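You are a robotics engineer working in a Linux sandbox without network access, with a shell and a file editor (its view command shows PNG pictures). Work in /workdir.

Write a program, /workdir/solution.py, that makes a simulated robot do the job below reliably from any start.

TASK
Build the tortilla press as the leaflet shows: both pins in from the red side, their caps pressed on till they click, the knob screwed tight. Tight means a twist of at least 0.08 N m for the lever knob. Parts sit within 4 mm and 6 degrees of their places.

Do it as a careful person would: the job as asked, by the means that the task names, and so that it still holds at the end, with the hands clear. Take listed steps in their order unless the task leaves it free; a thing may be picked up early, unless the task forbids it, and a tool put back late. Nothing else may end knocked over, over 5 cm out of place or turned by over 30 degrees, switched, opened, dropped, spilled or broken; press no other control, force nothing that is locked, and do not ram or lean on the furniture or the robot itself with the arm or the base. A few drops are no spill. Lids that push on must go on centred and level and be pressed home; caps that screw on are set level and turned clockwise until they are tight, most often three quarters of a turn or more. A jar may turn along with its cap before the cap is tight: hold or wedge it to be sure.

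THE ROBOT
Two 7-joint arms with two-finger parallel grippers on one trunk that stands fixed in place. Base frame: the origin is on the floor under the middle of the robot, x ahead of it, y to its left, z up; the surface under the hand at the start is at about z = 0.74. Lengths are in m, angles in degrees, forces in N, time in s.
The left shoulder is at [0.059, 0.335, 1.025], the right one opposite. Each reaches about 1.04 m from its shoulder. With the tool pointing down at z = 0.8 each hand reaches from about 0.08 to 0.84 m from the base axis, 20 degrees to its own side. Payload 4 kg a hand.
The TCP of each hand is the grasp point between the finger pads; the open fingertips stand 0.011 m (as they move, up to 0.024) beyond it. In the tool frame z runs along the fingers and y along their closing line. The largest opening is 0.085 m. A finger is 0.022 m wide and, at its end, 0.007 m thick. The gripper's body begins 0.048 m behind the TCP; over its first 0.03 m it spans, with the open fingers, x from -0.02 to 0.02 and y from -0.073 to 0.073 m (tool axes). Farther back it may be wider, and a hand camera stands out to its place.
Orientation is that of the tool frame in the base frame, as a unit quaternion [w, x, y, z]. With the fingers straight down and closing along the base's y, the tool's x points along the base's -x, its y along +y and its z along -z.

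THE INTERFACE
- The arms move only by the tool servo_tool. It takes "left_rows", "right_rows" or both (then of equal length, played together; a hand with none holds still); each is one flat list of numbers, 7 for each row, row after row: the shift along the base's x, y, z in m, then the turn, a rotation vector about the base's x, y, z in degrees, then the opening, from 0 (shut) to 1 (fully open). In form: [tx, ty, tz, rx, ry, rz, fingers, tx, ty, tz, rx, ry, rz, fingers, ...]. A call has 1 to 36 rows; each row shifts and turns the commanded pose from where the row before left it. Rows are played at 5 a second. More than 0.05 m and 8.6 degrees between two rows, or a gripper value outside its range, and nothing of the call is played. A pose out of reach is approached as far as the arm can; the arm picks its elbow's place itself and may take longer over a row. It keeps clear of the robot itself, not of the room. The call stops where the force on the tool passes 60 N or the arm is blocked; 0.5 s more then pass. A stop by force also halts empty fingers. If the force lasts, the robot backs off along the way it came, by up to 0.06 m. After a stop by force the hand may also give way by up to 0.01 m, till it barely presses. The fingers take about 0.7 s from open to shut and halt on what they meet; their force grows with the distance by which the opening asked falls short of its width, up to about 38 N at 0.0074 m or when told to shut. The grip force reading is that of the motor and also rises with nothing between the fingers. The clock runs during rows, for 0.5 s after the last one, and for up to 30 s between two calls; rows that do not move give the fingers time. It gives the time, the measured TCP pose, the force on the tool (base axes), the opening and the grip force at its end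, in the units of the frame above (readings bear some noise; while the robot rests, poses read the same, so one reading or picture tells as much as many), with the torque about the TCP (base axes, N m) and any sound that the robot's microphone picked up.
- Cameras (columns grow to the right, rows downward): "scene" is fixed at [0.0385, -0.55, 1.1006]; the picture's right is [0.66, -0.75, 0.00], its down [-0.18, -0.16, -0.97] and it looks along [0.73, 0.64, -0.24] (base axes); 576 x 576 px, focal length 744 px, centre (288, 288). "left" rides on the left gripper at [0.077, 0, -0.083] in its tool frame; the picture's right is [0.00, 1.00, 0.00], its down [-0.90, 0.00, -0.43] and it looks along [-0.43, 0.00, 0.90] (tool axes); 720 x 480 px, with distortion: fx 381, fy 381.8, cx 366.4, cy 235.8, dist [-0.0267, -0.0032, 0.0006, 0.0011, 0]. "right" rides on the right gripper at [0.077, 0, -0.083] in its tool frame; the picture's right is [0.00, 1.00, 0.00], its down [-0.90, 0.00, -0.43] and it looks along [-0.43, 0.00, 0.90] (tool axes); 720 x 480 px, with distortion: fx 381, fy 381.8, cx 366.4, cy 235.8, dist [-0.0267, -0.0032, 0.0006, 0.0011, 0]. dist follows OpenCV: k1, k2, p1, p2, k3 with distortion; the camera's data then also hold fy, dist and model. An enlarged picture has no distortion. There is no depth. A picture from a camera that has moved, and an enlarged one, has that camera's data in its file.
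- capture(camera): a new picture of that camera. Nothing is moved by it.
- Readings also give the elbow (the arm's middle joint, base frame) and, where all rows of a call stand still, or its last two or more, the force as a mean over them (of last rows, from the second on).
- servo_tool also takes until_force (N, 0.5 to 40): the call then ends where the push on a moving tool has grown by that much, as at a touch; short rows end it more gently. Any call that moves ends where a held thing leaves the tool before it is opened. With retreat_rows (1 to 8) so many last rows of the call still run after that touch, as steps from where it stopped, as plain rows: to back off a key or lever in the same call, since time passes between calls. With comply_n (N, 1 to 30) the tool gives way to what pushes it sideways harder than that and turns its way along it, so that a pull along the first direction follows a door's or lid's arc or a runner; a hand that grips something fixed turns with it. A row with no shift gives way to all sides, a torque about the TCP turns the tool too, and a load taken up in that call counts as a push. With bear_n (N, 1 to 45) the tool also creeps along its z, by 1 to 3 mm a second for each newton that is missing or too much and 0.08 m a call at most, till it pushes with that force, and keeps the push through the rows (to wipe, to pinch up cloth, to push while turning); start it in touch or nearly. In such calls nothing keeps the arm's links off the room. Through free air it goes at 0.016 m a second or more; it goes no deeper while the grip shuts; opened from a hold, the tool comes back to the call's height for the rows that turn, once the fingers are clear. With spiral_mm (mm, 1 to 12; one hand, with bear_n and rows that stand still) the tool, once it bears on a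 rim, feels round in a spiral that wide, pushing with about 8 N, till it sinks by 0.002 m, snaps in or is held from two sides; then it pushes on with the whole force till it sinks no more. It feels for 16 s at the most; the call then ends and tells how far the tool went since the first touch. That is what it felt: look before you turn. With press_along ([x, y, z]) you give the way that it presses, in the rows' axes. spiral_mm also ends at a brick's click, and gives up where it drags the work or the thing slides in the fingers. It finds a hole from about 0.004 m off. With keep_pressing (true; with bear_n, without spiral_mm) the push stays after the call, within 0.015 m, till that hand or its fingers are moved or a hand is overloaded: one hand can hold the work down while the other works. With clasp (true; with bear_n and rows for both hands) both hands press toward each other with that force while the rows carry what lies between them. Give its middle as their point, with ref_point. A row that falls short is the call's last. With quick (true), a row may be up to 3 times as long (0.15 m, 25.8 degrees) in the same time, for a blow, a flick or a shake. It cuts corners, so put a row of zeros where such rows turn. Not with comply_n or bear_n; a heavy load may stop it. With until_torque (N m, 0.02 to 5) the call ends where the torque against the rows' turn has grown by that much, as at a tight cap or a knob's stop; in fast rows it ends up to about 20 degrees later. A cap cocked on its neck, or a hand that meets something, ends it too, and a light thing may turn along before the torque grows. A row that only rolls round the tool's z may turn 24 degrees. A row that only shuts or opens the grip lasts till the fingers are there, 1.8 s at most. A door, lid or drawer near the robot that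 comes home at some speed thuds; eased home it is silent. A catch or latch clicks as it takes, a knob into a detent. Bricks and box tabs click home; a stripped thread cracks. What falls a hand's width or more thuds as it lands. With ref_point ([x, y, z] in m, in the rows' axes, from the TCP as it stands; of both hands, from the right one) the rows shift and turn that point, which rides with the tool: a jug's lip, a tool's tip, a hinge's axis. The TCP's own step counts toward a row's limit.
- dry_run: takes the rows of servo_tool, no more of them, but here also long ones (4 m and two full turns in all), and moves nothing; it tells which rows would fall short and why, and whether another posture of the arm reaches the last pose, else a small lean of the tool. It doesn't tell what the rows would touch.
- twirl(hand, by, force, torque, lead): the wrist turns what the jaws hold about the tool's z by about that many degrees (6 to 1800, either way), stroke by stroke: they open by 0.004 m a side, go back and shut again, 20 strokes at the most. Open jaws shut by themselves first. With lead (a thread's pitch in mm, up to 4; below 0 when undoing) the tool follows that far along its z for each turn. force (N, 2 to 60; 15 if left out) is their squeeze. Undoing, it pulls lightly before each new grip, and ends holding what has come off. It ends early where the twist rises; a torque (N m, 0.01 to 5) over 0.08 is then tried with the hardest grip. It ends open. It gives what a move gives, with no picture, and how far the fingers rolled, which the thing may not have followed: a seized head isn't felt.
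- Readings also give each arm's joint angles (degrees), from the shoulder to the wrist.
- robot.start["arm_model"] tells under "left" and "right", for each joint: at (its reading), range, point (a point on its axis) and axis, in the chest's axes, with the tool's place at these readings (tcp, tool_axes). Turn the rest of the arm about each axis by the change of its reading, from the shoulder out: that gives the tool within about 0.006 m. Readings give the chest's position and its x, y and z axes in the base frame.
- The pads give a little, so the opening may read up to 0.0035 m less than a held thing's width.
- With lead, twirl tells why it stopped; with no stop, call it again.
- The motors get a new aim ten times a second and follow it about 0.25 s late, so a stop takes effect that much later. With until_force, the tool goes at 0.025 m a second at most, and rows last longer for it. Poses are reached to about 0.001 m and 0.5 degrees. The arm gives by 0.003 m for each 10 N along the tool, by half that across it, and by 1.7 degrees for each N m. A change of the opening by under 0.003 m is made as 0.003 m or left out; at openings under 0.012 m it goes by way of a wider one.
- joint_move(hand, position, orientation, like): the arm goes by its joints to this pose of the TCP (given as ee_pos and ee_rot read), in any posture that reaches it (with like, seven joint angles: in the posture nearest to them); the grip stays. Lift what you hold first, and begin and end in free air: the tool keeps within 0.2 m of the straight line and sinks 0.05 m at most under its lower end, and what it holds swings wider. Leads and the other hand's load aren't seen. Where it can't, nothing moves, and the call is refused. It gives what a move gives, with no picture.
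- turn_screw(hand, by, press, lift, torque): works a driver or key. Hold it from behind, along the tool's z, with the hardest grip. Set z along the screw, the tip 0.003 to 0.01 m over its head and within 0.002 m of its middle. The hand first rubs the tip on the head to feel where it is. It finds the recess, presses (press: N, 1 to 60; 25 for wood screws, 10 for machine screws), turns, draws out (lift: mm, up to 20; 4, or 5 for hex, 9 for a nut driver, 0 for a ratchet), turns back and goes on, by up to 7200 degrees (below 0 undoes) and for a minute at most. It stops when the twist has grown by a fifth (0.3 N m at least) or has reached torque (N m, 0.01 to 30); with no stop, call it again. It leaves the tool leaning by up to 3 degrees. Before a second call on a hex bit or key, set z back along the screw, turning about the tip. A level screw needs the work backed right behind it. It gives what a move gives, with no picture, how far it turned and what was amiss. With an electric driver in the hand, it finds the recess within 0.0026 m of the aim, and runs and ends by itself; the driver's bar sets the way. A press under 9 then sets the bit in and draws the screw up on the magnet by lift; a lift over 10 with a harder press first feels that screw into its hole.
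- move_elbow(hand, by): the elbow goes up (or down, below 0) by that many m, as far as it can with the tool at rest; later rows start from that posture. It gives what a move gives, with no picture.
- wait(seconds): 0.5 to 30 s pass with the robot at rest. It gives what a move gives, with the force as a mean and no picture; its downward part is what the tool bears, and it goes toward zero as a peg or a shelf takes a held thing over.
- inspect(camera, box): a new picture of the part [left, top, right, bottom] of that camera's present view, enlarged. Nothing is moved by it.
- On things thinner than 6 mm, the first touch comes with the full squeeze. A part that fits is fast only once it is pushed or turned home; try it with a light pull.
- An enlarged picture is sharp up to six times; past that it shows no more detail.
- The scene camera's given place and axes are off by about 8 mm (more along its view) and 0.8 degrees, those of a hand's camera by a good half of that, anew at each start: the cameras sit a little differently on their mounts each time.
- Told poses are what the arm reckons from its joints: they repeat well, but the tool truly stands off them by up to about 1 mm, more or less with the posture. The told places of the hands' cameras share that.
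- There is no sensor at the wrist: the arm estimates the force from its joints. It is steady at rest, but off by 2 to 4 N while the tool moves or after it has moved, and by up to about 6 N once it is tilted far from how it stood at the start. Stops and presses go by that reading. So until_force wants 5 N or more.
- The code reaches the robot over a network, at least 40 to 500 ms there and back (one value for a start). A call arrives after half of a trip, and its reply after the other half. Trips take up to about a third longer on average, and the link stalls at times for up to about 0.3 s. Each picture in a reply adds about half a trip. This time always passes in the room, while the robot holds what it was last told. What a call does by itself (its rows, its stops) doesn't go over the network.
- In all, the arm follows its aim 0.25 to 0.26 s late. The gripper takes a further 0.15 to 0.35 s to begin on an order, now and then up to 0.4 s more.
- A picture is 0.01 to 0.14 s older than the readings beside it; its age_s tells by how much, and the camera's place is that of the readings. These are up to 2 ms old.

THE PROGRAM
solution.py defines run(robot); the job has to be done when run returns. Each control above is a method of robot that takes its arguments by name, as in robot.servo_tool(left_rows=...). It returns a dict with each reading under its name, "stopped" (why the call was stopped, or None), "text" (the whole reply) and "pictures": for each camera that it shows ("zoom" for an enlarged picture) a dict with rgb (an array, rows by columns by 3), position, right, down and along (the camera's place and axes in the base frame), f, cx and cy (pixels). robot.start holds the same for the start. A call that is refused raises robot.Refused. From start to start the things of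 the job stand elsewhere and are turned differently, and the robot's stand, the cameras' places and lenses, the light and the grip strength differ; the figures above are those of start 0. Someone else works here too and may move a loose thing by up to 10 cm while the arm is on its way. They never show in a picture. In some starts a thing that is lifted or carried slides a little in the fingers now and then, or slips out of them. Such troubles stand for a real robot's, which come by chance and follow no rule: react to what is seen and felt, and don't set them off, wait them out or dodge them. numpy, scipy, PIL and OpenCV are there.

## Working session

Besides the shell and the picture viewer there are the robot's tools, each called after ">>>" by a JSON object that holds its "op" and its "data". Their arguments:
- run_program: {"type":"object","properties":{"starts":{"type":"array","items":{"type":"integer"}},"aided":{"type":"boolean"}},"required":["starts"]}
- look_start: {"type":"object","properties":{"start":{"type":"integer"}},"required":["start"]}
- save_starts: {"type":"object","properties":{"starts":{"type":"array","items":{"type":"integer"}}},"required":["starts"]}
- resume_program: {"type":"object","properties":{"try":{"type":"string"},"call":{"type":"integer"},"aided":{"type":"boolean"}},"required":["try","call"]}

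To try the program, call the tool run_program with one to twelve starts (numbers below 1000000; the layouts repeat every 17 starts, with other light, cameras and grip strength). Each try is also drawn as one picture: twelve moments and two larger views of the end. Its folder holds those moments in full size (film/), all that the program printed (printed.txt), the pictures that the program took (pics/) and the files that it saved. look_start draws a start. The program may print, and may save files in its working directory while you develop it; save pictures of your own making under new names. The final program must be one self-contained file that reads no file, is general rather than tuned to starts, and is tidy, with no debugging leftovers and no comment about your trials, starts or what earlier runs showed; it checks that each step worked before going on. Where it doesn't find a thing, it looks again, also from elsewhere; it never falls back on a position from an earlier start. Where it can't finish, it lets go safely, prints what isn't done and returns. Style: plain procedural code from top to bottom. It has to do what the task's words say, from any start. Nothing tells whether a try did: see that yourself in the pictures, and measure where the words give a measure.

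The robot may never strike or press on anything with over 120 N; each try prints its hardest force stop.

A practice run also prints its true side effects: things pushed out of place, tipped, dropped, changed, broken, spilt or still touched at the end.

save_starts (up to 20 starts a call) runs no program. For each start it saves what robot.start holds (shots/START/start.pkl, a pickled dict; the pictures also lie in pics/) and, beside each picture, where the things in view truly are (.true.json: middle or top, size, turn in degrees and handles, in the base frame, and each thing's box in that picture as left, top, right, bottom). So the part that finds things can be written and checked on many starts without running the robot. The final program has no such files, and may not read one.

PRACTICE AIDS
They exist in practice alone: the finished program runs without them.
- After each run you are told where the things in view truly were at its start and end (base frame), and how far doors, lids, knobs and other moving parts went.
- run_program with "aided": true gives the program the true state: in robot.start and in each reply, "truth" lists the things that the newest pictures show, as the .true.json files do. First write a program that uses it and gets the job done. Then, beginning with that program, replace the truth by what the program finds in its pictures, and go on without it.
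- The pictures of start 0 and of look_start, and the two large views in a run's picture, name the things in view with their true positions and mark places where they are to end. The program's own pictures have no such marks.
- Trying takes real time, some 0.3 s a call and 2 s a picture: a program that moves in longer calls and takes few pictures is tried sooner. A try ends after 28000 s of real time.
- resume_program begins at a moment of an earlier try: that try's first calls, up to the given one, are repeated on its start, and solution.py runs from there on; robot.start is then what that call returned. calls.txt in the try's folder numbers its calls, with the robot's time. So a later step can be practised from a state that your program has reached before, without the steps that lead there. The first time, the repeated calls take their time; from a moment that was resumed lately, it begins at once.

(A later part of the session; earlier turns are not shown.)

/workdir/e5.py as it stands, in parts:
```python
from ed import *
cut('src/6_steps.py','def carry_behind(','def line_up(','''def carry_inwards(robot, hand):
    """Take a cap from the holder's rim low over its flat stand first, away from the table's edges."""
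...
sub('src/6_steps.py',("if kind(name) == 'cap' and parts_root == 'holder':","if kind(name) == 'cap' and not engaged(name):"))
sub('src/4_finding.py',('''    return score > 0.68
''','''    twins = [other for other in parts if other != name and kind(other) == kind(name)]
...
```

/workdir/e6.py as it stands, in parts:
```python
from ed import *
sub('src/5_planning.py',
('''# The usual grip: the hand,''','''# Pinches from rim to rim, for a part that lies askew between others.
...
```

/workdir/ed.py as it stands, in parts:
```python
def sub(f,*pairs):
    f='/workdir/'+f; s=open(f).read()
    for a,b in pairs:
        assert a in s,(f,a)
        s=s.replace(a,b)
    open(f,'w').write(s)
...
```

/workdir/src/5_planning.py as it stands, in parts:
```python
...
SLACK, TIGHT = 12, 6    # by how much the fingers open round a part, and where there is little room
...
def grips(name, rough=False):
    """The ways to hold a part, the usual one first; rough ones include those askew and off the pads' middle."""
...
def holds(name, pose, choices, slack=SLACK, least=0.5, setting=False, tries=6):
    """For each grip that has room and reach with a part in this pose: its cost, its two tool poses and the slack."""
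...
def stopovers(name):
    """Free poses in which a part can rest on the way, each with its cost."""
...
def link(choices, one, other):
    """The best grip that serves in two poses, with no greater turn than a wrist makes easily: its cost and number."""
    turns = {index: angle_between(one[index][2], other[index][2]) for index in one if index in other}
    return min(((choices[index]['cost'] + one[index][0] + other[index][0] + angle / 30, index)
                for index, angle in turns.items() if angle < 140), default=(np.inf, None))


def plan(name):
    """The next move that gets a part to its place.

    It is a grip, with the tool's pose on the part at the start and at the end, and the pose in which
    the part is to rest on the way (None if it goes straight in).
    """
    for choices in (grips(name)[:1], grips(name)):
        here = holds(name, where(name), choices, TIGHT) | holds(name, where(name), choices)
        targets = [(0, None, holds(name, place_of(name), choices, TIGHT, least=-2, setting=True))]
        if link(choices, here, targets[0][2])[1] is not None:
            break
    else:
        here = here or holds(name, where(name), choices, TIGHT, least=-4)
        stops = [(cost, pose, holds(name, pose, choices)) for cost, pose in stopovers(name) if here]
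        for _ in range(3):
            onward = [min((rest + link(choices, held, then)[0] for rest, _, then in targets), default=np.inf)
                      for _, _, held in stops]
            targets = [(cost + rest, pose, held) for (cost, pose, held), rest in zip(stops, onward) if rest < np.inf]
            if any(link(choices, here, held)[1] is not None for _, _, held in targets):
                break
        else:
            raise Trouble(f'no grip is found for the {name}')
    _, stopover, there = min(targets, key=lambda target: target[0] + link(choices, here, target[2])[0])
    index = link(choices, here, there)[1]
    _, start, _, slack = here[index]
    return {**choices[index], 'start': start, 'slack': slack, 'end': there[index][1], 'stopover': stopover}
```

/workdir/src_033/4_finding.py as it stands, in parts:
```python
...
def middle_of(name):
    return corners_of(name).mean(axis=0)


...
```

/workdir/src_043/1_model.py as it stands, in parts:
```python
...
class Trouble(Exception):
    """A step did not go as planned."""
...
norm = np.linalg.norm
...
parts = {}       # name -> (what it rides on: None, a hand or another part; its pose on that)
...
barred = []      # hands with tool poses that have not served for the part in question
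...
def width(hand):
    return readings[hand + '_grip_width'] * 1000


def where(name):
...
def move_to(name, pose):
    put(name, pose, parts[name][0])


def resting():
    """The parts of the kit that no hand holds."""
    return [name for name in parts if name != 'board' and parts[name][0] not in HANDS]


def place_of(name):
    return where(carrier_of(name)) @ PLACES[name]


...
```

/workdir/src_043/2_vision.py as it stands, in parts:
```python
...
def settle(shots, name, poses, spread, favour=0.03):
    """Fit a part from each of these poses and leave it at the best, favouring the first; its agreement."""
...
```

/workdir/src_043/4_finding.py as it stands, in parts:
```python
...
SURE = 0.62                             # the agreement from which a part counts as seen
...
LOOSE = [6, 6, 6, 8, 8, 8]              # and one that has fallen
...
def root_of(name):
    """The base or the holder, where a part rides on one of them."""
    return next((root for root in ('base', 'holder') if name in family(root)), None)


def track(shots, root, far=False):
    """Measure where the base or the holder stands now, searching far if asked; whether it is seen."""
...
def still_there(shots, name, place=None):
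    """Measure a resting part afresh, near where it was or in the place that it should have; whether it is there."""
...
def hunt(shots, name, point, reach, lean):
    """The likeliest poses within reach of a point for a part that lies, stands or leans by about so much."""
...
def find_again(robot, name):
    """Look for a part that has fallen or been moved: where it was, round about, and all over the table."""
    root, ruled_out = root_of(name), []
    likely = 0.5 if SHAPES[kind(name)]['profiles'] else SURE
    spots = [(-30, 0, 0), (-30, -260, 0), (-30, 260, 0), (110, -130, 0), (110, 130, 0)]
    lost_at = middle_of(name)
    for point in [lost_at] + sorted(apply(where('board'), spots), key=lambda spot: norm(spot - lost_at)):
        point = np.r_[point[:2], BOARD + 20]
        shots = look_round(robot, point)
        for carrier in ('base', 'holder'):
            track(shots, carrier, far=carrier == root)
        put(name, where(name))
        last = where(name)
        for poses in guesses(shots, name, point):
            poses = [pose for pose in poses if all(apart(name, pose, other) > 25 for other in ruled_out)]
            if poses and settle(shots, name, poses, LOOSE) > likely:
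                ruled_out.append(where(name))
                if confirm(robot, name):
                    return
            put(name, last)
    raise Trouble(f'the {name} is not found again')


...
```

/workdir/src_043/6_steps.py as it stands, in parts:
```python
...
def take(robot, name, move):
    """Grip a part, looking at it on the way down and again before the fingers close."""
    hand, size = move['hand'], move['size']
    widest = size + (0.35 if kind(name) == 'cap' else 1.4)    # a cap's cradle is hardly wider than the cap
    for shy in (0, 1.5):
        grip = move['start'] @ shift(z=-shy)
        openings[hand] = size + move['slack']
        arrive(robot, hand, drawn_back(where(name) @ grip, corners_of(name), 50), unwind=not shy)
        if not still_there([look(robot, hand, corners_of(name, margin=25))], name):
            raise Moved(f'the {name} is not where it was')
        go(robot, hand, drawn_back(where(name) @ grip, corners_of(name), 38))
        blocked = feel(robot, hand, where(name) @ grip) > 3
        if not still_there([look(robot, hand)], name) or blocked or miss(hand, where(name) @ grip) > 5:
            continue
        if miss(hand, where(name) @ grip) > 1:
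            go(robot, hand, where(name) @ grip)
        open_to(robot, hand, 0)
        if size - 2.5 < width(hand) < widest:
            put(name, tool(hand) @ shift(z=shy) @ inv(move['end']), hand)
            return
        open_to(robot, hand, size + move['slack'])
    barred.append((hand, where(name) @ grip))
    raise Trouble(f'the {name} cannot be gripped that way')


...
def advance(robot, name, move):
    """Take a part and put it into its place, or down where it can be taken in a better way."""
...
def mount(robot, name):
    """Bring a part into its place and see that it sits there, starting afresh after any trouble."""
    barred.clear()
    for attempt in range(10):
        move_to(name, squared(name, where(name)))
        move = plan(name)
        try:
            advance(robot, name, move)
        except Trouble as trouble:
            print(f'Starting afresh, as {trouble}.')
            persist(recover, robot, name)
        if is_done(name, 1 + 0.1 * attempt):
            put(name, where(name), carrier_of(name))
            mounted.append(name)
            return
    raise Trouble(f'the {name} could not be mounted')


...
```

```bash
cd /workdir && cat src/3_motion.py && cat t_75.py t_mc2.py capdrops.py
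```

```text
# ---------------------------------------------------------------- moving

def aim(tilt, azimuth=0.0, roll=0.0):
    """The tool with its camera on the upper side, tilted from straight down towards the azimuth."""
    return turn(z=azimuth) @ turn(x=roll) @ turn(y=-tilt) @ turn(x=180)


def raised(pose, by):
    return shift(z=by) @ pose


def other_hand(hand):
    return HANDS[1 - HANDS.index(hand)]


def load(hand):
    """The part that this hand holds, or None."""
    return next((name for name in parts if parts[name][0] == hand), None)


def force(hand):
    return np.array(readings[hand + '_contact_force'], float)


def heed(reply):
    """Take in a reply's readings, and notice a part that has left the fingers."""
    readings.update({key: value for key, value in reply.items() if key != 'pictures'})
    for hand in HANDS:
        name = load(hand)
        if name and openings[hand] == 0 and width(hand) < 2.5:
            put(name, where(name))
            raise Moved(f'the {name} slipped out of the {hand} hand')
    return reply


def asked(hand):
    """The pose that the arm is following: the one last asked, as far as the readings bear it out."""
    lag = difference(aims.get(hand, told(hand)), told(hand))
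    return told(hand) if norm(lag) > 2 else stepped(told(hand), -0.75 * lag)


def play(robot, steps, rest=0, **options):
    """Play each hand's steps (shift and turn), then so many rows at rest; the last call's reply."""
    count = max(len(rows) for rows in steps.values()) + rest
    for first in range(0, count, 36):
        for hand, rows in steps.items():
            rows = (list(rows) + [np.zeros(6)] * count)[first:min(first + 36, count)]
            aims[hand] = reduce(stepped, rows, asked(hand))
            options[hand + '_rows'] = [float(value) for row in rows
                                       for value in (*row[:3] / 1000, *row[3:], openings[hand] / 85)]
        reply = heed(robot.servo_tool(**options))
        if reply['stopped']:
            aims.clear()
            break
    return reply


def steps_along(hand, route, stride=40.0):
    """Steps from where the hand is through these poses, with a halt at each corner."""
    steps = []
    for start, goal in zip([tool(hand) @ inv(told(hand)) @ asked(hand)] + route, route):
        leg = difference(start, goal)
        count = int(np.ceil(max(norm(leg[:3]) / stride, norm(leg[3:]) / 8)))
        if count:
            steps += [leg / count] * count + [np.zeros(6)]
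    return steps[:-1] or [np.zeros(6)]


def go(robot, hand, goal, stride=40.0, rest=0, **options):
    return play(robot, {hand: steps_along(hand, [goal], stride)}, rest, **options)


def miss(hand, goal):
    """How far the hand is from a pose, with a degree counting as a millimetre."""
    return norm(difference(tool(hand), goal))


def open_to(robot, hand, opening):
    openings[hand] = min(opening, 85)
    play(robot, {hand: [np.zeros(6)]})


def wrist(poses):
    return poses[..., :3, 3] - 310 * poses[..., :3, 2]


def stretch(hand, poses):
    """How far the wrist is from the shoulder; the arm is straight at 735."""
    return norm(wrist(poses) - SHOULDERS[hand], axis=-1)


def bodies(members):
    """Shapes at poses, as one table of planes and one of corners, with where each solid starts in them."""
    planes = [solid for pose, form in members for solid in solids_of(pose, form, 0)]
    corners = [apply(pose, solid) for pose, form in members for solid in form['corners']]
    return [(np.vstack(group), np.cumsum([0] + [len(solid) for solid in group[:-1]])) for group in (planes, corners)]


def gap(one, other):
    """The least distance between two sets of bodies, or a little less; below zero where they overlap."""
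    tables = []
    for ((planes, plane_starts), _), (_, (corners, corner_starts)) in ((one, other), (other, one)):
        heights = np.minimum.reduceat(planes[:, :3] @ corners.T + planes[:, 3:], corner_starts, axis=1)
        tables.append(np.maximum.reduceat(heights, plane_starts, axis=0))
    return np.maximum(tables[0], tables[1].T).min()


def hand_bodies(hand, pose, opening=None):
    """The hand at a pose, with what it holds."""
    name = load(hand)
    held = [(pose @ parts[name][1], SHAPES[kind(name)])] if name else []
    return bodies([(pose, hand_shape(round(width(hand) if opening is None else opening)))] + held)


def leaflet_pose():
    """Where the leaflet may begin: behind the board, and behind any part that has rolled there."""
    back = inv(where('board'))
    rear = max(apply(back @ where(name), hull_of(name))[:, 0].max() for name in resting())
    return where('board') @ shift(max(125, rear + 10))


def standing(but=None):
    """The bodies of all that stands on the table; but gives parts another pose, or None to leave them out."""
    poses = {name: where(name) for name in ['board'] + resting()} | {'leaflet': leaflet_pose()} | (but or {})
    return bodies([(pose, SHAPES[kind(name)]) for name, pose in poses.items() if pose is not None])


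def between(start, goal):
    leg = difference(start, goal)
    shares = np.linspace(0, 1, int(max(norm(leg[:3]) / 12, norm(leg[3:]) / 4)) + 2)
    return [stepped(start, leg * share) for share in shares]


def lifted(hand, pose, height, reach=700):
    """A pose raised to at least this height, and drawn towards the shoulder as far as the arm's reach asks."""
    pose = raised(pose, max(0, height - pose[2, 3]))
    while stretch(hand, pose) > reach:
        pose = shift(*(SHOULDERS[hand] - pose[:3, 3]) * (0.005, 0.005, 0)) @ pose
    return pose


def headroom():
    """The height from which a move by the joints cannot sink into the kit."""
    return max([1000] + [corners_of(name)[:, 2].max() + 120 for name in resting()])


def swing(robot, hand, pose):
    """Go to a high pose by the joints, ending with the elbow up and the wrist unwound; else go straight."""
    x, y, z, w = Rotation.from_matrix(pose[:3, :3]).as_quat().tolist()
    if tool(hand)[2, 3] > headroom() - 30:
        with suppress(robot.Refused):
            return heed(robot.joint_move(hand=hand, position=(pose[:3, 3] / 1000).tolist(),
                                         orientation=[w, x, y, z], like=EASY))
    return go(robot, hand, pose)


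def travel(robot, hand, goal, unwind=False):
    """Go to a pose over whatever stands between; the other hand makes way where it must."""
    start, other, things = tool(hand), other_hand(hand), standing()
    unwind = unwind or norm(difference(start, goal)[3:]) > (100 if load(hand) else 12)
    for height in max(start[2, 3], goal[2, 3]) + np.arange(0, 420, 10):
        route = [lifted(hand, pose, height, max(728, stretch(hand, pose))) for pose in (start, goal)] + [goal]
        if all(gap(hand_bodies(hand, pose), things) > (60 if unwind else 14) for pose in between(*route[:2])):
            break
    neighbour = hand_bodies(other, tool(other))
    crowded = any(gap(hand_bodies(hand, pose), neighbour) < 15 for pose in between(*route[:2]) + [goal])
    if crowded and not load(other) and goal is not PARKED[hand]:
        park(robot, other)
    if unwind:
        check(play(robot, {hand: steps_along(hand, [route[0], lifted(hand, route.pop(0), headroom())], 45)}))
        check(swing(robot, hand, lifted(hand, route[0], headroom())))
    check(play(robot, {hand: steps_along(hand, route, 20 if load(hand) else 45)}, rest=1))


def check(reply):
    if reply['stopped']:
        raise Trouble(f'a hand was stopped on its way ({reply["stopped"]})')


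def park(robot, hand):
    """Send a hand out of the way; where the other arm holds it back, that one goes first."""
    for side in (hand, other_hand(hand), hand):
        if miss(hand, PARKED[hand]) > 20 and (side == hand or not load(side)):
            travel(robot, side, PARKED[side])


def arrive(robot, hand, goal, unwind=False):
    """Travel to a pose that has to be reached, if need be in another posture and with more room."""
    travel(robot, hand, goal, unwind)
    if miss(hand, goal) > 5:
        if not load(other_hand(hand)):
            park(robot, other_hand(hand))
        travel(robot, hand, goal, unwind=True)
    if miss(hand, goal) > 5:
        barred.append((hand, goal))
        raise Trouble(f'the {hand} hand cannot reach its place')


EASY = [0, 45, 0, 85, 0, 10, 0]     # joint angles with the elbow up and the wrist in the middle of its range
SIDES = {'left': 1, 'right': -1}
SHOULDERS = {hand: np.array([60, 335 * side, 1025]) for hand, side in SIDES.items()}
EASY_AIMS = {hand: aim(25, -45 * side) for hand, side in SIDES.items()}
PARKED = {hand: shift(420, 500 * side, 1000) @ aim(30) for hand, side in SIDES.items()}


# ---------------------------------------------------------------- looking

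def outlook(hand, pose):
    """The camera of a hand whose tool stands at this pose, in the form of a picture's."""
    return {**cameras[hand], 'place': pose @ cameras[hand]['place']}


def look(robot, hand, points=None):
    """A new picture by this hand's camera, enlarged round the points where that gains something."""
    if points is not None:
        view = outlook(hand, tool(hand))
        size = np.array(view['size'])
        pixels = np.clip(project(view, points)[0], 0, size)
        share = max(0.2, ((np.ptp(pixels, axis=0) + 16) / size).max())
        if share < 0.8:
            corner = np.clip((pixels.min(axis=0) + pixels.max(axis=0) - size * share) / 2, 0, size * (1 - share))
            box = [int(value) for value in (*corner, *(corner + size * share))]
            return prepare(heed(robot.inspect(camera=hand, box=box))['pictures']['zoom'], hand)
    return prepare(heed(robot.capture(camera=hand))['pictures'][hand], hand)


def facing(hand, point, tilt, azimuth, distance):
    """The tool pose from which the camera has a point just above the middle of its picture."""
    pose = aim(tilt, azimuth)
    return placed(pose, point - apply(pose, apply(cameras[hand]['place'], (0, -0.12 * distance, distance))))


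def viewpoints(hand, point, azimuths, keep_clear=()):
    """Free tool poses on the hand's own side from which its camera sees a point, the best first."""
    other, things = other_hand(hand), standing()
    neighbours = [hand_bodies(other, pose, max(width(other), 50)) for pose in (tool(other), *keep_clear)]
    for azimuth in azimuths:
        for distance, tilt in ((250, 74), (290, 74), (330, 74), (290, 60), (350, 60)):
            pose = facing(hand, point, tilt, -SIDES[hand] * azimuth, distance)
            body = hand_bodies(hand, pose, 85)
            free = gap(body, things) > 15 and all(gap(body, near) > 25 for near in neighbours)
            if free and stretch(hand, pose) < 715:
                yield pose
                break
from devlib import *
import os
# the cap that lay before the leaflet in run 038, start 75; camera mounts from the same layout are not known, so fit them on the base
L=rlog('037_start58'); i=next(i for i,e in enumerate(L) if e[3].get('cap 1',(0,))[0]=='right'); state(L[i])
put('cap 1',shift(770,120,840)@ALONG_X); d='runs/038_start75/pics/'; shots=[]
for h in HANDS: zeros[h]=np.zeros(6); mounts[h]=np.eye(4)
for f in ('234_left','238_left','243_left'):
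    p=json.load(open(d+f+'.json')); p['rgb']=cv2.imread(d+f+'.png')[...,::-1].copy(); s=prepare(p,'left'); s['hands']={}; s['hands']={'left':(s['place']@inv(cameras['left']['place']),hand_shape(85))}; shots.append(s)
B=where('base')
for s in shots:
    settle([s],'base',search([s],'base',[shift(z=z)@p for p in turned(B,(-1,0,1)) for z in (-9,-4.5,0,4.5,9)],30,3),[6,6,6,.7,.7,1.5]); print(settle([s],'base',[where('base')],[6,6,6,.7,.7,1.5]))
    s['place']=B@inv(where('base'))@s['place']; put('base',B)
name='cap 1'; last=where(name)
for k,poses in enumerate(guesses(shots,name,np.array([770,120,768.]))):
    sc=settle(shots,name,poses,LOOSE) if poses else 0
    print(k,len(poses),round(sc,2),pp(where(name)),round(time.process_time()))
    if sc>.5: break
    put(name,last)
move_to(name,righted(name)); move_to(name,squared(name,where(name))); print(pp(leaflet_pose())); mounted[:]=ORDER[:6]
m=plan(name); T=where(name)@m['start']; print(m['hand'],m['size'],pp(T),T[:3,2].round(2),stretch(m['hand'],T),m['stopover'] is None or pp(m['stopover']))
from t_mc import *
for name,pose,a,b in pickle.load(open(sys.argv[1],'rb')):
    if a: continue
    stage(name); put(name,pose); t=time.process_time(); ch=grips(name,True)
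    h=holds(name,pose,ch,TIGHT,tries=20)
    best=min(h,key=lambda i:h[i][0]+ch[i]['cost'],default=None)
    print(name,(middle_of(name)-where('base')[:3,3]).round(),pose[:3,2].round(2),b,len(h),best is not None and (ch[best]['hand'],ch[best]['size'],round(ch[best]['cost'],1),round(h[best][0],1),h[best][2][:3,2].round(2).tolist()),round(time.process_time()-t),flush=True)
DROPS = {'cap 1': 0.8, 'cap 2': 0.8, 'pin 1': 0.4, 'pin 2': 0.4, 'knob': 0.3}
```

```bash
cd /workdir && sed -n 150,368p src/2_vision.py; cat t_mc.py; cat devlib.py; cat dev.py
```

```text
def effect(frame, points, pull):
    """How a small shift and turn of a frame moves riding points along pull."""
    force = pull @ frame[:3, :3]
    return np.c_[force, np.radians(np.cross(apply(inv(frame), points), force))]


def twist(values):
    return shift(*values[:3]) @ turn(*values[3:])


def fit(shots, free, reaches=(2.5, 1.5, 1.0, 0.7), calibrate=False):
    """Move the free parts until their edges lie on those in the pictures.

    free maps a part to how far it may be off: three shifts and three turns in its own axes.  The
    first picture's camera stands where it is told; the others may be off by the arms' error.
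    """
    spreads = {('part', name): spread for name, spread in free.items()}
    for i, shot in enumerate(shots):
        if calibrate:
            spreads['mount', shot['hand']] = [5, 5, 5, 0.6, 0.6, 0.6]
            spreads['zeros', shot['hand']] = [0.12] * 6
        if calibrate or i > 0:
            spreads['shot', i] = np.array([1.2, 1.2, 1.2, 0.2, 0.2, 0.2]) / (3 if calibrate else 1)
    keys = list(spreads)
    stiffness = 1 / np.concatenate([spreads[key] for key in keys]).astype(float) ** 2
    moved = np.concatenate([difference(np.eye(4), shots[which]['jitter']) if what == 'shot' else np.zeros(6)
                            for what, which in keys])
    names = sorted({member for name in free for member in family(name)})
    for reach in reaches:
        rows, offsets, strengths, scales = [], [], [], []
        for i, shot in enumerate(shots):
            solids, eye = screens(shot, {name: where(name) for name in parts}), camera(shot)
            for name in names:
                points, directions = samples(shot, name, where(name), solids)[:2]
                seen = inside(shot, project(shot, points)[0])
                if not seen.any():
                    continue
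                points, across = points[seen], normals(shot, points[seen], directions[seen])
                pixels, depth = project(shot, points)
                per_mm = shot['lens'][0, 0] / depth
                offset, strength = edges_near(shot, pixels, across, reach * per_mm + 1.5)
                slant = -(across * (pixels - shot['lens'][:2, 2])).sum(axis=1) / shot['lens'][0, 0]
                pull = np.c_[across, slant] @ eye[:3, :3].T
                row = np.zeros((len(points), len(moved)))
                for k, (what, which) in enumerate(keys):
                    if what == 'part' and name in family(which):
                        row[:, 6 * k:6 * k + 6] = effect(where(which), points, pull)
                    elif (what, which) in (('shot', i), ('mount', shot['hand'])):
                        row[:, 6 * k:6 * k + 6] = -effect(eye, points, pull)
                    elif (what, which) == ('zeros', shot['hand']):
                        pivots, axes = shot['posture']
                        row[:, 6 * k:6 * k + 6] = -np.radians(np.cross(points, pull) @ axes.T
                                                              + pull @ np.cross(pivots, axes).T)
                rows.append(row)
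                offsets.append(offset / per_mm[:, None])
                strengths.append(strength)
                scales.append(0.15 + 0.4 / per_mm)
        if not rows:
            return
        rows, offsets, strengths, scales = map(np.concatenate, (rows, offsets, strengths, scales))
        step = np.zeros(len(moved))
        for softness in np.linspace(0.7, 0.2, 8) * reach:
            miss = (offsets - (rows @ step)[:, None]) / np.maximum(softness, scales)[:, None]
            weights = np.minimum(strengths / 3, 1) / (1 + miss ** 2) ** 2
            choice = weights.argmax(axis=1)[:, None]
            weight = np.take_along_axis(weights, choice, 1)[:, 0] / (2 * scales) ** 2
            wanted = np.take_along_axis(offsets, choice, 1)[:, 0]
            step = np.linalg.solve(rows.T @ (rows * weight[:, None]) + np.diag(stiffness),
                                   rows.T @ (weight * wanted) - stiffness * moved)
        moved += step
        for (what, which), values in zip(keys, step.reshape(-1, 6)):
            if what == 'part':
                move_to(which, where(which) @ twist(values))
            elif what == 'shot':
                shots[which]['jitter'] = shots[which]['jitter'] @ twist(values)
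            elif what == 'mount':
                mounts[which] = mounts[which] @ twist(values)
            else:
                zeros[which] = zeros[which] + values
                for shot in shots:
                    shot['place'] = bend(shot['posture'], values * (shot['hand'] == which)) @ shot['place']


def edge_maps(shot, blur):
    """For eight directions, how strong an edge lies within blur pixels, against the clutter round it."""
    if blur not in shot['maps']:
        dx, dy = shot['slopes']
        whole = np.sqrt((dx ** 2 + dy ** 2).sum(axis=2))
        maps = []
        for angle in np.arange(8) * np.pi / 8:
            c, s = np.float32([np.cos(angle), np.sin(angle)])
            slope = norm(dx * c + dy * s, axis=2)
            beside = np.maximum(*(np.roll(slope, (round(k * s), round(k * c)), (0, 1)) for k in (-2, 2)))
            edge = np.clip(slope / shot['grain'] - 0.8, 0, 1.5) / 1.5 * (slope > 0.92 * whole) * (slope > 1.1 * beside)
            edge = cv2.GaussianBlur(cv2.dilate(edge, np.ones((blur, blur), np.uint8)), (0, 0), blur / 3)
            maps.append(edge - 0.5 * cv2.blur(edge, (25, 25)))
        shot['maps'][blur] = np.dstack(maps)
    return shot['maps'][blur]


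def open_view(shot):
    """Which pixels the hands leave free."""
    mask = np.zeros(shot['size'][::-1], np.uint8)
    mask[3:-3, 3:-3] = 1
    for pose, form in shot['hands'].values():
        for corners in form['corners']:
            pixels, depth = project(shot, apply(pose, corners))
            if depth.min() > 10:
                cv2.fillConvexPoly(mask, cv2.convexHull(pixels.astype(np.int32)), 0)
    return mask


def sweep(shot, table, mask, points, layers, slides):
    """For each slide of the points, the sum of a table's values under them and how many of them show."""
    matrix = shot['lens'] @ inv(camera(shot))[:3]
    at, by = np.float32(points @ matrix[:, :3].T + matrix[:, 3]), np.float32(slides @ matrix[:, :3].T)
    depth = np.maximum(by[:, 2:] + at[:, 2], 1)
    column, row = (np.clip((by[:, i, None] + at[:, i]) / depth + 0.5, 0, shot['size'][i] - 1).astype(np.int32)
                   for i in (0, 1))
    seen = mask[row, column]
    return (table[row, column, layers] * seen).sum(axis=1), seen.sum(axis=1)


def relief(without):
    """The height of all that stands on the table, in cells of 2 mm with every rim drawn in a little."""
    heights = np.zeros((700, 700), np.float32)
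    for name in parts:
        if name != without and parts[name][0] not in HANDS:
            for corners in SHAPES[kind(name)]['corners']:
                points = apply(where(name), corners)
                cells = cv2.convexHull(((points[:, :2] + (0, 700)) / 2).astype(np.int32))
                heights = np.maximum(heights, cv2.fillConvexPoly(np.zeros_like(heights), cells, points[:, 2].max()))
    return cv2.erode(np.maximum(heights, BOARD - 8), np.ones((5, 5), np.uint8))


def landed(name, pose, slides, heights):
    """The slides of a part, each raised or lowered until the part touches the relief."""
    hull = hull_of(name)
    points = apply(pose, np.vstack([hull, SHAPES[kind(name)]['edges'][::4, :3]]))
    column, row = np.clip((points[:, None, :2] + slides[:, :2] + (0, 700)) / 2, 0, 699).astype(int).T
    return np.c_[slides[:, :2], (heights[row, column] - points[:, 2]).max(axis=1)]


def search(shots, name, poses, reach, step, axes=((1, 0, 0), (0, 1, 0)), keep=6, heights=None):
    """Slide a part from each of these poses along the axes or over a relief; the poses that match best."""
    ticks = np.arange(-np.ceil(reach / step), np.ceil(reach / step) + 1) * step
    slides = np.stack(np.meshgrid(*[ticks] * len(axes)), -1).reshape(-1, len(axes)) @ np.array(axes, float)
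    relative = {member: inv(where(name)) @ where(member) for member in family(name)}
    near = reach < 20
    others = {other: where(other) for other in parts if other not in relative and near}
    masks = [open_view({**shot, 'hands': {}} if near else shot) for shot in shots]
    covers = [screens(shot if near else {**shot, 'hands': {}}, others) for shot in shots]
    found = []
    for pose in poses:
        if heights is not None:
            slides = landed(name, pose, slides, heights)
        members = {member: pose @ offset for member, offset in relative.items()}
        sums, counts = np.zeros((2, len(slides))), np.zeros((2, len(slides)))
        for shot, mask, cover in zip(shots, masks, covers):
            solids = cover + screens({**shot, 'hands': {}}, members)
            pieces = [samples(shot, member, members[member], solids) for member in members]
            points, directions, spots, colours = (np.concatenate(piece) for piece in zip(*pieces))
            across = normals(shot, points, directions)
            bins = np.round(np.arctan2(across[:, 1], across[:, 0]) / np.pi * 8).astype(int) % 8
            blur = int(np.clip(step * shot['lens'][0, 0] / project(shot, pose[:3, 3])[1] / 2, 1, 5)) * 2 + 1
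            clues = (edge_maps(shot, blur), points, bins), (shot['paint'], spots, colours)
            for k, (table, at, layers) in enumerate(clues):
                total, seen = sweep(shot, table, mask, at, layers, slides)
                sums[k] += total
                counts[k] += seen + 0.3 * (len(at) - seen)
        scores = sums[0] / (counts[0] + 10) + 0.5 * sums[1] / (counts[1] + 10)
        found += [(scores[i], shift(*slides[i]) @ pose) for i in np.argsort(-scores)[:12]]
    best = []
    for _, pose in sorted(found, key=lambda entry: -entry[0]):
        if len(best) == keep:
            break
        if all(apart(name, pose, other) > 2.5 * step for other in best):
            best.append(pose)
    return best


def tiled(poses, reach_x, reach_y):
    """Copies of the poses, 120 apart, that a search with a reach of 60 joins up."""
    xs, ys = (np.arange(-round(reach / 120), round(reach / 120) + 1) * 120 for reach in (reach_x, reach_y))
    return [shift(x, y) @ pose for pose in poses for x in xs for y in ys]


def apart(name, pose, other):
    """How far a part's ends lie apart between two poses, leaving out turns that do not show."""
    corners = hull_of(name)
    if SHAPES[kind(name)]['profiles']:
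        corners, turns = np.array([(0, 0, corners[:, 2].min()), (0, 0, corners[:, 2].max())]), [turn()]
    else:
        turns = spins(name)
    return min(norm(apply(pose @ spin, corners) - apply(other, corners), axis=1).max() for spin in turns)


def with_riders(name, spread):
    """A part's leeway together with the play of all that rides on it."""
    return {name: spread, **{rider: PLAY[kind(rider)] for rider in family(name)[1:]}}


def settle(shots, name, poses, spread, favour=0.03):
    """Fit a part from each of these poses and leave it at the best, favouring the first; its agreement."""
    before, results = dict(parts), []
    for pose in poses:
        parts.update(before)
        move_to(name, pose)
        for shot in shots:
            shot['jitter'] = np.eye(4)
        fit(shots, with_riders(name, spread))
        results.append((agreement(shots, family(name)), dict(parts), [shot['jitter'] for shot in shots]))
    score, best, jitters = max(results, key=lambda result: result[0] + favour * (result is results[0]))
    parts.update(best)
    for shot, jitter in zip(shots, jitters):
        shot['jitter'] = jitter
    return score

from devlib import *
L=rlog('042_start63')
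def stage(name):
    i=next(i for i,e in enumerate(L) if e[3].get(name,(0,))[0] in HANDS); state(L[i]); mounted[:]=ORDER[:ORDER.index(name)]; put(name,where(name)); barred.clear()
def sample(name,dice):
    """a resting pose that touches something"""
    H=relief(name); form=SHAPES[kind(name)]
    while True:
        rest=RESTS[kind(name)][dice.choice(len(RESTS[kind(name)]),p={'cap':[.6,.2,.2],'knob':[.4,.6],'pin':[1]}.get(kind(name),[.7,.25,.05]))]
        p=apply(where('board'),(dice.uniform(-160,110),dice.uniform(-330,200),0))
        pose=centred(name,turn(z=dice.uniform(0,360))@rest,p)
        z=H[int(p[0]/2),int((p[1]+700)/2)]
        if z>800: continue
        pose=raised(pose,z-apply(pose,hull_of(name))[:,2].min())
        things=standing(but={name:None,'leaflet':None})
        G=lambda T:gap(bodies([(raised(T,1.2),form)]),things)
        if G(pose)<0.3: continue
        a=dice.uniform(0,2*np.pi); d=np.array([np.cos(a),np.sin(a),0])
        for k in range(120):
            q=shift(*d)@pose; c=apply(q,centre_of(name))
            if abs(H[int(c[0]/2),int((c[1]+700)/2)]-z)>1: break
            if G(q)<0.0: return squared(name,pose)
            pose=q
if __name__=='__main__':
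    dice=np.random.default_rng(1); out=[]
    for name in sys.argv[2:]:
        stage(name); res=[]
        for k in range(int(sys.argv[1])):
            pose=sample(name,dice); put(name,pose); ch=grips(name)
            a=len(holds(name,pose,ch,TIGHT)); b=a or len(holds(name,pose,ch,TIGHT,least=-4))
            res.append((a>0,b>0)); out.append((name,pose,a,b))
            if not a: print(name,(middle_of(name)-where('base')[:3,3]).round(),pose[:3,2].round(2),b,flush=True)
        print('==',name,np.mean(res,0),round(time.process_time()),flush=True)
    pickle.dump(out,open('mc_'+sys.argv[2][:3]+'.pkl','wb'))
import pickle,glob,time,json,sys
for _f in sorted(glob.glob('/workdir/src/[0-9]_*.py')): exec(compile(open(_f).read(),_f,'exec'))
from mont import mont
_prepare=prepare
def prepare(pic,hand):
    s=_prepare(pic,hand); s['rgb']=undist(pic); return s
def undist(p):
    if p.get('dist') is None: return p['rgb']
    K=np.array([[p['f'],0,p['cx']-.5],[0,p['fy'],p['cy']-.5],[0,0,1]]); return cv2.undistort(p['rgb'],K,np.array(p['dist'],float))
def rlog(run):
    d=glob.glob(f'/workdir/runs/{run}*')[0]; out=[]
    with open(d+'/log.pkl','rb') as f:
        while True:
            try: out.append(pickle.load(f))
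            except EOFError: break
    R={}; joints.cache_clear()
    for h in HANDS:
        s0=out[0][2] if 'arm_model' in out[0][2] else pickle.load(open('/workdir/shots/0/start.pkl','rb'))
        m=s0['arm_model'][h]; arms[h]=list(zip((np.array(m['point'])+s0['chest position'])*1000,np.array(m['axis']),m['at']))[:6]
        zeros[h]=np.zeros(6)
    for e in out:
        R.update({k:v for k,v in e[2].items() if k.startswith(('left_','right_','clock'))}); e[2].update(R)
    return out
def dec(p): return {**p,'rgb':cv2.imdecode(p['rgb'],1)}
def shot_of(e,cam=None):
    m,kw,r=e[:3]; readings.update({k:v for k,v in r.items() if k!='pictures'}); cam=cam or kw['camera']
    return prepare(dec(r['pictures']['zoom' if m=='inspect' else cam]),cam)
def state(e):
    zeros.update(e[8] if len(e)>8 else {h:np.zeros(6) for h in HANDS})
    parts.clear(); parts.update(e[3]); mounts.update(e[4]); openings.update(e[5]); cameras.update({h:{**c,'place':c.get('place',c.get('told'))} for h,c in e[7].items()}); readings.update({k:v for k,v in e[2].items() if k!='pictures'})
def init_cams(L):
    for hand in HANDS:
        s=shot_of(L[0],hand); mounts[hand]=np.eye(4)
        cameras[hand]={'hand':hand,'lens':s['lens'],'size':s['size'],'jitter':np.eye(4),'place':inv(tool(hand))@s['place']}
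def draw(s,names=None,hands=False):
    im=s['rgb']; im=np.clip(255*(im/np.percentile(im,99.5))**.8,0,255).astype(np.uint8)
    sol=screens(s,{n:where(n) for n in parts})
    for n in names or parts:
        P,D,sp,c=samples(s,n,where(n),sol)
        for u in project(s,P)[0]:
            if abs(u).max()<3000: cv2.circle(im,(int(round(u[0])),int(round(u[1]))),1,(0,0,255),-1)
    if hands:
        for h,(T,f) in s['hands'].items():
            for c in f['corners']:
                u,z=project(s,apply(T,c))
                if z.min()>10: cv2.polylines(im,[cv2.convexHull(u.astype(np.int32))],True,(0,255,0),1)
    return im
def pp(T): return np.round(T[:3,3],1).tolist()+np.round(turn_of(T),1).tolist()
def nominal(x=710,y=70,a=0):
    parts.clear(); B=shift(x,y,774)@turn(z=a); put('base',B); put('holder',B@shift(-30,-250,-26))
    for n,T in SEATS.items(): parts[n]=('holder',T)
    put('plate',B@shift(15,240,-26)); put('lever',B@shift(-120,211.7,-26)); put('knob',B@shift(-130,-115,-26))
def crop(s,point,half=40,z=6,names=None):
    u=project(s,np.array(point,float))[0].astype(int); o=np.maximum(u-half,0)
    im=s['rgb'][o[1]:o[1]+2*half,o[0]:o[0]+2*half]
    if min(im.shape[:2])<5: return np.zeros((2*half*z,2*half*z,3),np.uint8)
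    im=np.clip(255*(im/max(np.percentile(im,99.5),1))**.8,0,255).astype(np.uint8)
    im=cv2.resize(im,None,fx=z,fy=z,interpolation=cv2.INTER_CUBIC); sol=screens(s,{n:where(n) for n in parts})
    for n in names or parts:
        for q in (project(s,samples(s,n,where(n),sol)[0])[0]-o+.5)*z:
            if abs(q).max()<5000: cv2.circle(im,(int(q[0]),int(q[1])),2,(0,0,255),-1)
    return im


# ======== development wrapper
import pickle as _pk, time as _tm
_logf = open('dev.txt', 'w')
def dlog(*a): print(*a, file=_logf, flush=True)
class Rec:
    def __init__(s, robot):
        s.r = robot; s.start = robot.start; s.Refused = robot.Refused; s.f = open('log.pkl', 'wb'); s.n = 0
        s.dump('start', {}, robot.start)
    def dump(s, m, kw, rep):
        r = dict(rep); r['pictures'] = {k: {**p, 'rgb': cv2.imencode('.jpg', p['rgb'], [1, 97, cv2.IMWRITE_JPEG_SAMPLING_FACTOR, cv2.IMWRITE_JPEG_SAMPLING_FACTOR_444])[1]} for k, p in rep.get('pictures', {}).items()}
        _pk.dump((m, kw, r, dict(parts), dict(mounts), dict(openings), s.n, dict(cameras), dict(zeros)), s.f); s.f.flush()
    def __getattr__(s, m):
        def call(**kw):
            hand = next((h for h in HANDS if load(h) and h + '_rows' in kw), None)
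            if m == 'servo_tool' and hand and s.left_to_go is not None and len(kw) == 1:
                rows = np.reshape(kw[hand + '_rows'], (-1, 7)); gone = np.cumsum(norm(rows[:, :3], axis=1)) * 1000
                if gone[-1] < s.left_to_go: s.left_to_go -= gone[-1]
                else:
                    k = int(np.argmax(gone >= s.left_to_go)); s.left_to_go = None
                    if load(hand) == 'lever' and 'ROLL' in globals():
                        sg = s.dice.choice([-1, 1]); s.r.servo_tool(**{hand + '_rows': [0, 0, .005, 0, 7.5 * sg, 0, 0] * 9})
                        rows = np.array([[0, 0, 0, 0, 0, 0, 1.]] * 4); k = 0; s.r.servo_tool(**{hand + '_rows': rows.ravel().tolist()}); s.r.servo_tool(**{hand + '_rows': [0, 0, .01, 0, -7.5 * sg, 0, 1] * 9})
                    rows[k:, 6] = (width(hand) + 8) / 85; rows = np.vstack([rows[:k + 3], [[0] * 6 + [rows[-1, 6]]] * 2])[:36]
                    dlog('  INJECTED DROP'); s.r.servo_tool(**{hand + '_rows': rows.ravel().tolist()})
                    kw = {hand + '_rows': [0.0] * 7}
            try: rep = getattr(s.r, m)(**kw)
            except s.Refused as e: dlog('  REFUSED', m, str(e)[:200]); raise
            s.n += 1; s.dump(m, kw, rep)
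            ex = [l for l in rep['text'].split('\n') if not l.startswith(('left_', 'right_', 'clock', 'chest', 'left joints', 'right joints'))]
            if m in ('servo_tool', 'twirl', 'joint_move'):
                hs = [h for h in HANDS if h + '_rows' in kw or kw.get('hand') == h]
                dlog(f'  [{s.n}] {rep["clock"]:.0f}s', *[f'{h[0]} {np.round(np.array(rep[h+"_ee_pos"])*1000,1).tolist()} F{rep[h+"_contact_force"]} w{rep[h+"_grip_width"]*1000:.1f}' + (f' q{np.round(rep[h+"_joint angles"]).astype(int).tolist()}' if m == 'joint_move' or len(kw.get(h + '_rows', ())) > 70 else '') for h in hs], *[e[:150] for e in ex if not e.startswith(('truth','true'))])
            else: dlog(f'  [{s.n}] {m} {kw.get("camera","")}')
            return rep
        return call
def pp(T): return np.round(T[:3,3],1).tolist()+np.round(turn_of(T),1).tolist()
def _wrap(fn, show):
    f = globals()[fn]
    def g(*a, **k):
        r = f(*a, **k); show(r, *a, **k); return r
    globals()[fn] = g
def _rel(n):
    p, T = parts[n]
    if p in HANDS: return 'inhand', pp(_seat.get(n, np.eye(4)) @ T)
    if p in ('base', 'lever'): return 'off', pp(inv(PLACES[n]) @ T)
    return 'at', pp(where(n))
_seat = {}
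def _plan(r, n):
    _seat[n] = r['end']
    dlog('    plan', n, r['hand'], r['size'], 'pick', pp(where(n) @ r['start'])[:3], 'z', np.round((where(n) @ r['start'])[:3, 2], 2), 'to', 'PLACE' if r['stopover'] is None else pp(r['stopover']),
         'z', np.round(((place_of(n) if r['stopover'] is None else r['stopover']) @ r['end'])[:3, 2], 2))
_wrap('plan', _plan)
_wrap('calibrate', lambda r, robot, shots: dlog('    calibrated', pp(where('base')), {h: (pp(mounts[h]), zeros[h].round(2).tolist()) for h in HANDS}))
_wrap('settle', lambda r, shots, n, *a, **k: dlog('    settle', n, round(r, 2), *_rel(n)))
_wrap('feel', lambda r, *a, **k: dlog('    feel left', round(r, 1)))
_wrap('hunt', lambda r, shots, n, p, reach, lean: dlog('    hunt', n, reach, lean, len(r), 'cpu', round(_tm.process_time())))
_wrap('confirm', lambda r, robot, n: dlog('    confirm', n, r, *_rel(n), 'zaxis', np.round(where(n)[:3, 2], 2)))
_wrap('askew', lambda r, robot, n: dlog('    askew', n, round(r[1], 1), *_rel(n)))
_wrap('is_done', lambda r, n, t: dlog('    is_done', n, r))
_wrap('measure', lambda r, robot, n, **k: dlog('    joint', n, *_rel(n), 'base', pp(where('base'))))
_print = print
def print(*a, **k):
    if 'file' in k: return _print(*a, **k)
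    dlog('!!', *a)
    if 'Giving' in a[0]: _print(a[0][:110])
_find_again = find_again
def find_again(robot, name):
    try: _find_again(robot, name)
    except Trouble as t:
        if 'not found again' in str(t) and 'DROPS' in globals(): raise RuntimeError(str(t))
        raise
_mount = mount
def mount(robot, name):
    dlog('== mount', name, 'after call', robot.n)
    robot.left_to_go = None
    if name in globals().get('DROPS', ()) and robot.dice.random() < DROPS[name]:
        robot.left_to_go = 26 + robot.dice.random() ** 2 * (norm(middle_of(name) - apply(place_of(name), centre_of(name))) + 60)
        if 'ROLL' in globals(): robot.left_to_go = 30 if name == 'lever' else 40 + robot.dice.random() * 180
    try: _mount(robot, name)
    except (Trouble, RuntimeError) as t:
        if 'ROLL' not in globals(): raise
        dlog('!! FAILED', name, t); free_hands(robot)
_run = run
def run(robot):
    robot = Rec(robot)
    robot.dice = np.random.default_rng(int(abs(robot.start['left_ee_pos'][0]) * 1e4 + (0 if 'RESUME' in globals() else robot.start['pictures']['left']['rgb'].sum() % 9973)))
    robot.left_to_go = None
    try:
        if 'RESUME' in globals(): resumed(robot)
        else: _run(robot)
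    except Exception:
        import traceback; dlog(traceback.format_exc()); _print(traceback.format_exc()[-90:])
    dlog('== end', robot.n, 'cpu', round(_tm.process_time()))
def _log(d):
    L = []
    with open(f'/workdir/runs/{d}/log.pkl', 'rb') as f:
        while True:
            try: L.append(_pk.load(f))
            except EOFError: return L
def restore(robot, d, n, cal=None, ahead=1):
    L = _log(d); C = _log(cal) if cal else L
    e = [e for e in L if e[6] == n + ahead][0]; c = C[60]
    for h in HANDS:
        m = C[0][2]['arm_model'][h]; arms[h] = list(zip((np.array(m['point']) + C[0][2]['chest position']) * 1000, np.array(m['axis']), m['at']))[:6]
    parts.update(e[3]); mounts.update(c[4]); zeros.update(c[8]); openings.update([e for e in L if e[6] == n][0][5]); cameras.update(c[7]); robot.n = n
    for x in L:
        if x[6] <= n: readings.update({k: v for k, v in x[2].items() if k != 'pictures'})
    heed(robot.wait(seconds=0.5))
```

```bash
cd /workdir && cat ed.py && cat > e7.py <<'EOF'
from ed import *
s=open('src/5_planning.py').read()
i=s.index('def plan(name):')
s=s[:i]+'''def best_move(choices, here, targets):
    """The cheapest move from these holds to one of the targets (a cost, a stopover and its holds), or None."""
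    costs = [cost + link(choices, here, there)[0] for cost, _, there in targets]
    if min(costs, default=np.inf) == np.inf:
        return None
    _, stopover, there = targets[np.argmin(costs)]
    index = link(choices, here, there)[1]
    _, start, _, slack = here[index]
    return {**choices[index], 'start': start, 'slack': slack, 'end': there[index][1], 'stopover': stopover}


def resting_holds(name, choices):
    return [(cost, pose, holds(name, pose, choices)) for cost, pose in stopovers(name)]


def rescue(name):
    """A move that only gets a part out of a tight spot and down on a flat top."""
    rough = grips(name, rough=True)
    for least in (0.5, -4):
        found = holds(name, where(name), rough, TIGHT, least, tries=20)
        best = sorted(found, key=lambda index: rough[index]['cost'] + found[index][0])[:40]
        choices = [rough[index] for index in best]
        move = best_move(choices, dict(enumerate(found[index] for index in best)), resting_holds(name, choices))
        if move:
            return move
    barred.clear()
    raise Trouble(f'no grip is found for the {name}')


def plan(name):
    """The next move that gets a part to its place.

    It is a grip, with the tool's pose on the part at the start and at the end, and the pose in which
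    the part is to rest on the way (None if it goes straight in).
    """
    for choices in (grips(name)[:1], grips(name)):
        here = holds(name, where(name), choices, TIGHT) | holds(name, where(name), choices)
        targets = [(0, None, holds(name, place_of(name), choices, TIGHT, least=-2, setting=True))]
        move = best_move(choices, here, targets)
        if move:
            return move
    stops = resting_holds(name, choices) if here else []
    for _ in range(3):
        targets = [(cost + min((rest + link(choices, held, then)[0] for rest, _, then in targets), default=np.inf),
                    pose, held) for cost, pose, held in stops]
        move = best_move(choices, here, targets)
        if move:
            return move
    return rescue(name)
'''
open('src/5_planning.py','w').write(s)
sub('src/6_steps.py',
 ("if size - 2.5 < width(hand) < widest:","if size - move['give'] < width(hand) < widest:"),
 ("""        move = plan(name)
        try:
            advance(robot, name, move)
""","""        try:
            advance(robot, name, plan(name))
"""))
sub('src/4_finding.py',
 ('''def find_again(robot, name):''','''def refresh(shots, point, lost):
    """Measure afresh what stands round a point, since a falling part may have pushed it aside."""
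    for root in ('base', 'holder'):
        track(shots, root, far=root == root_of(lost))
    for name in resting():
        loose = parts[name][0] is None and name not in ('base', 'holder', lost)
        if loose and norm(middle_of(name) - point) < 200 and not still_there(shots, name):
            last = where(name)
            if settle(shots, name, [last] + hunt(shots, name, middle_of(name), 50, 0), LOOSE) < SURE:
                move_to(name, last)


def find_again(robot, name):'''),
 ("    root, ruled_out = root_of(name), []\n    likely =","    likely ="),
 ("    lost_at = middle_of(name)\n","    lost_at, ruled_out = middle_of(name), []\n"),
 ("""        for carrier in ('base', 'holder'):
            track(shots, carrier, far=carrier == root)
""","""        refresh(shots, point, name)
"""))
EOF
python e7.py && sh build.sh && ls runs/043_start82/pics | sed -n 1,400p | tail -40 | tr '\n' ' '; cat runs/043_start82/printed.txt; ls runs/043_start82
```

```text
def sub(f,*pairs):
    f='/workdir/'+f; s=open(f).read()
    for a,b in pairs:
        assert a in s,(f,a)
        s=s.replace(a,b)
    open(f,'w').write(s)
def cut(f,a,b,new):
    f='/workdir/'+f; s=open(f).read(); i=s.index(a); j=s.index(b,i) if b else len(s); open(f,'w').write(s[:i]+new+s[j:])
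367_zoom.json 367_zoom.png 374_zoom.json 374_zoom.png 380_right.json 380_right.png 384_right.json 384_right.png 391_left.json 391_left.png 396_left.json 396_left.png 400_left.json 400_left.png 407_right.json 407_right.png 411_zoom.json 411_zoom.png 416_zoom.json 416_zoom.png 423_zoom.json 423_zoom.png 430_right.json 430_right.png 434_right.json 434_right.png 441_left.json 441_left.png 446_left.json 446_left.png 450_left.json 450_left.png 457_right.json 457_right.png 463_left.json 463_left.png 467_left.json 467_left.png 474_right.json 474_right.png Starting afresh, as the pin 1 slipped out of the right hand.
Trying again, as the pin 1 is not found again.
Giving up, as the pin 1 is not found again. Not done: pin 1, cap 1, lever, pin 2, cap 2, knob.
calls.txt
film
film.png
pics
printed.txt
solution.py
```

```bash
cd /workdir && cat > e8.py <<'EOF'
from ed import *
sub('src/4_finding.py',
 ('''def refresh(shots, point, lost):
    """Measure afresh what stands round a point, since a falling part may have pushed it aside."""
    for root in ('base', 'holder'):
        track(shots, root, far=root == root_of(lost))
    for name''','''def refresh(shots, point, lost):
    """Measure afresh the loose parts round a point, since a falling one may have pushed them aside."""
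    for name'''),
 ("    lost_at, ruled_out = middle_of(name), []\n","    lost_at = middle_of(name)\n"),
 ("    likely =","    root, ruled_out = root_of(name), []\n    likely ="),
 ("""        refresh(shots, point, name)
""","""        for carrier in ('base', 'holder'):
            track(shots, carrier, far=carrier == root)
        refresh(shots, point, name)
"""))
sub('src/5_planning.py',("    barred.clear()\n    raise Trouble(f'no grip","    raise Trouble(f'no grip"))
sub('src/6_steps.py',("""    barred.clear()
    for attempt in range(10):
""","""    for attempt in range(10):
        if attempt % 5 == 0:
            barred.clear()
"""))
EOF
python e8.py; sh build.sh; ls -d runs/*start{14,31,48,65,82,3,20,37,54,71,88} 2>/dev/null | while read d; do [ -f $d/log.pkl ] && echo $d; done; sed -n 195,225p runs/043_start82/calls.txt | cut -c1-150
```

```text
runs/011_start3
runs/015_start3
runs/016_start3
runs/017_start3
runs/020_start3
runs/023_start20
runs/025_start31
runs/025_start37
runs/029_start48
runs/029_start54
runs/030_start48
runs/031_start48
runs/032_start48
runs/037_start65
195 346.1 s inspect
196 347.7 s servo_tool
197 351.7 s joint_move
198 353.1 s servo_tool
199 354.4 s servo_tool
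200 359.8 s joint_move
201 361.6 s servo_tool
202 361.8 s inspect
203 393.5 s servo_tool
204 398.8 s joint_move
205 400.3 s servo_tool
206 404.1 s servo_tool
207 404.2 s capture
208 405.8 s servo_tool
209 412.7 s joint_move
210 414.6 s servo_tool
211 414.7 s capture
212 416.5 s servo_tool
213 420.1 s joint_move
214 421.5 s servo_tool
215 422.8 s servo_tool
216 427.0 s joint_move
217 428.9 s servo_tool
218 429.0 s capture
219 459.3 s servo_tool
220 463.7 s joint_move
221 465.3 s servo_tool
222 465.4 s capture
223 466.8 s servo_tool
224 474.2 s joint_move
225 476.0 s servo_tool
```

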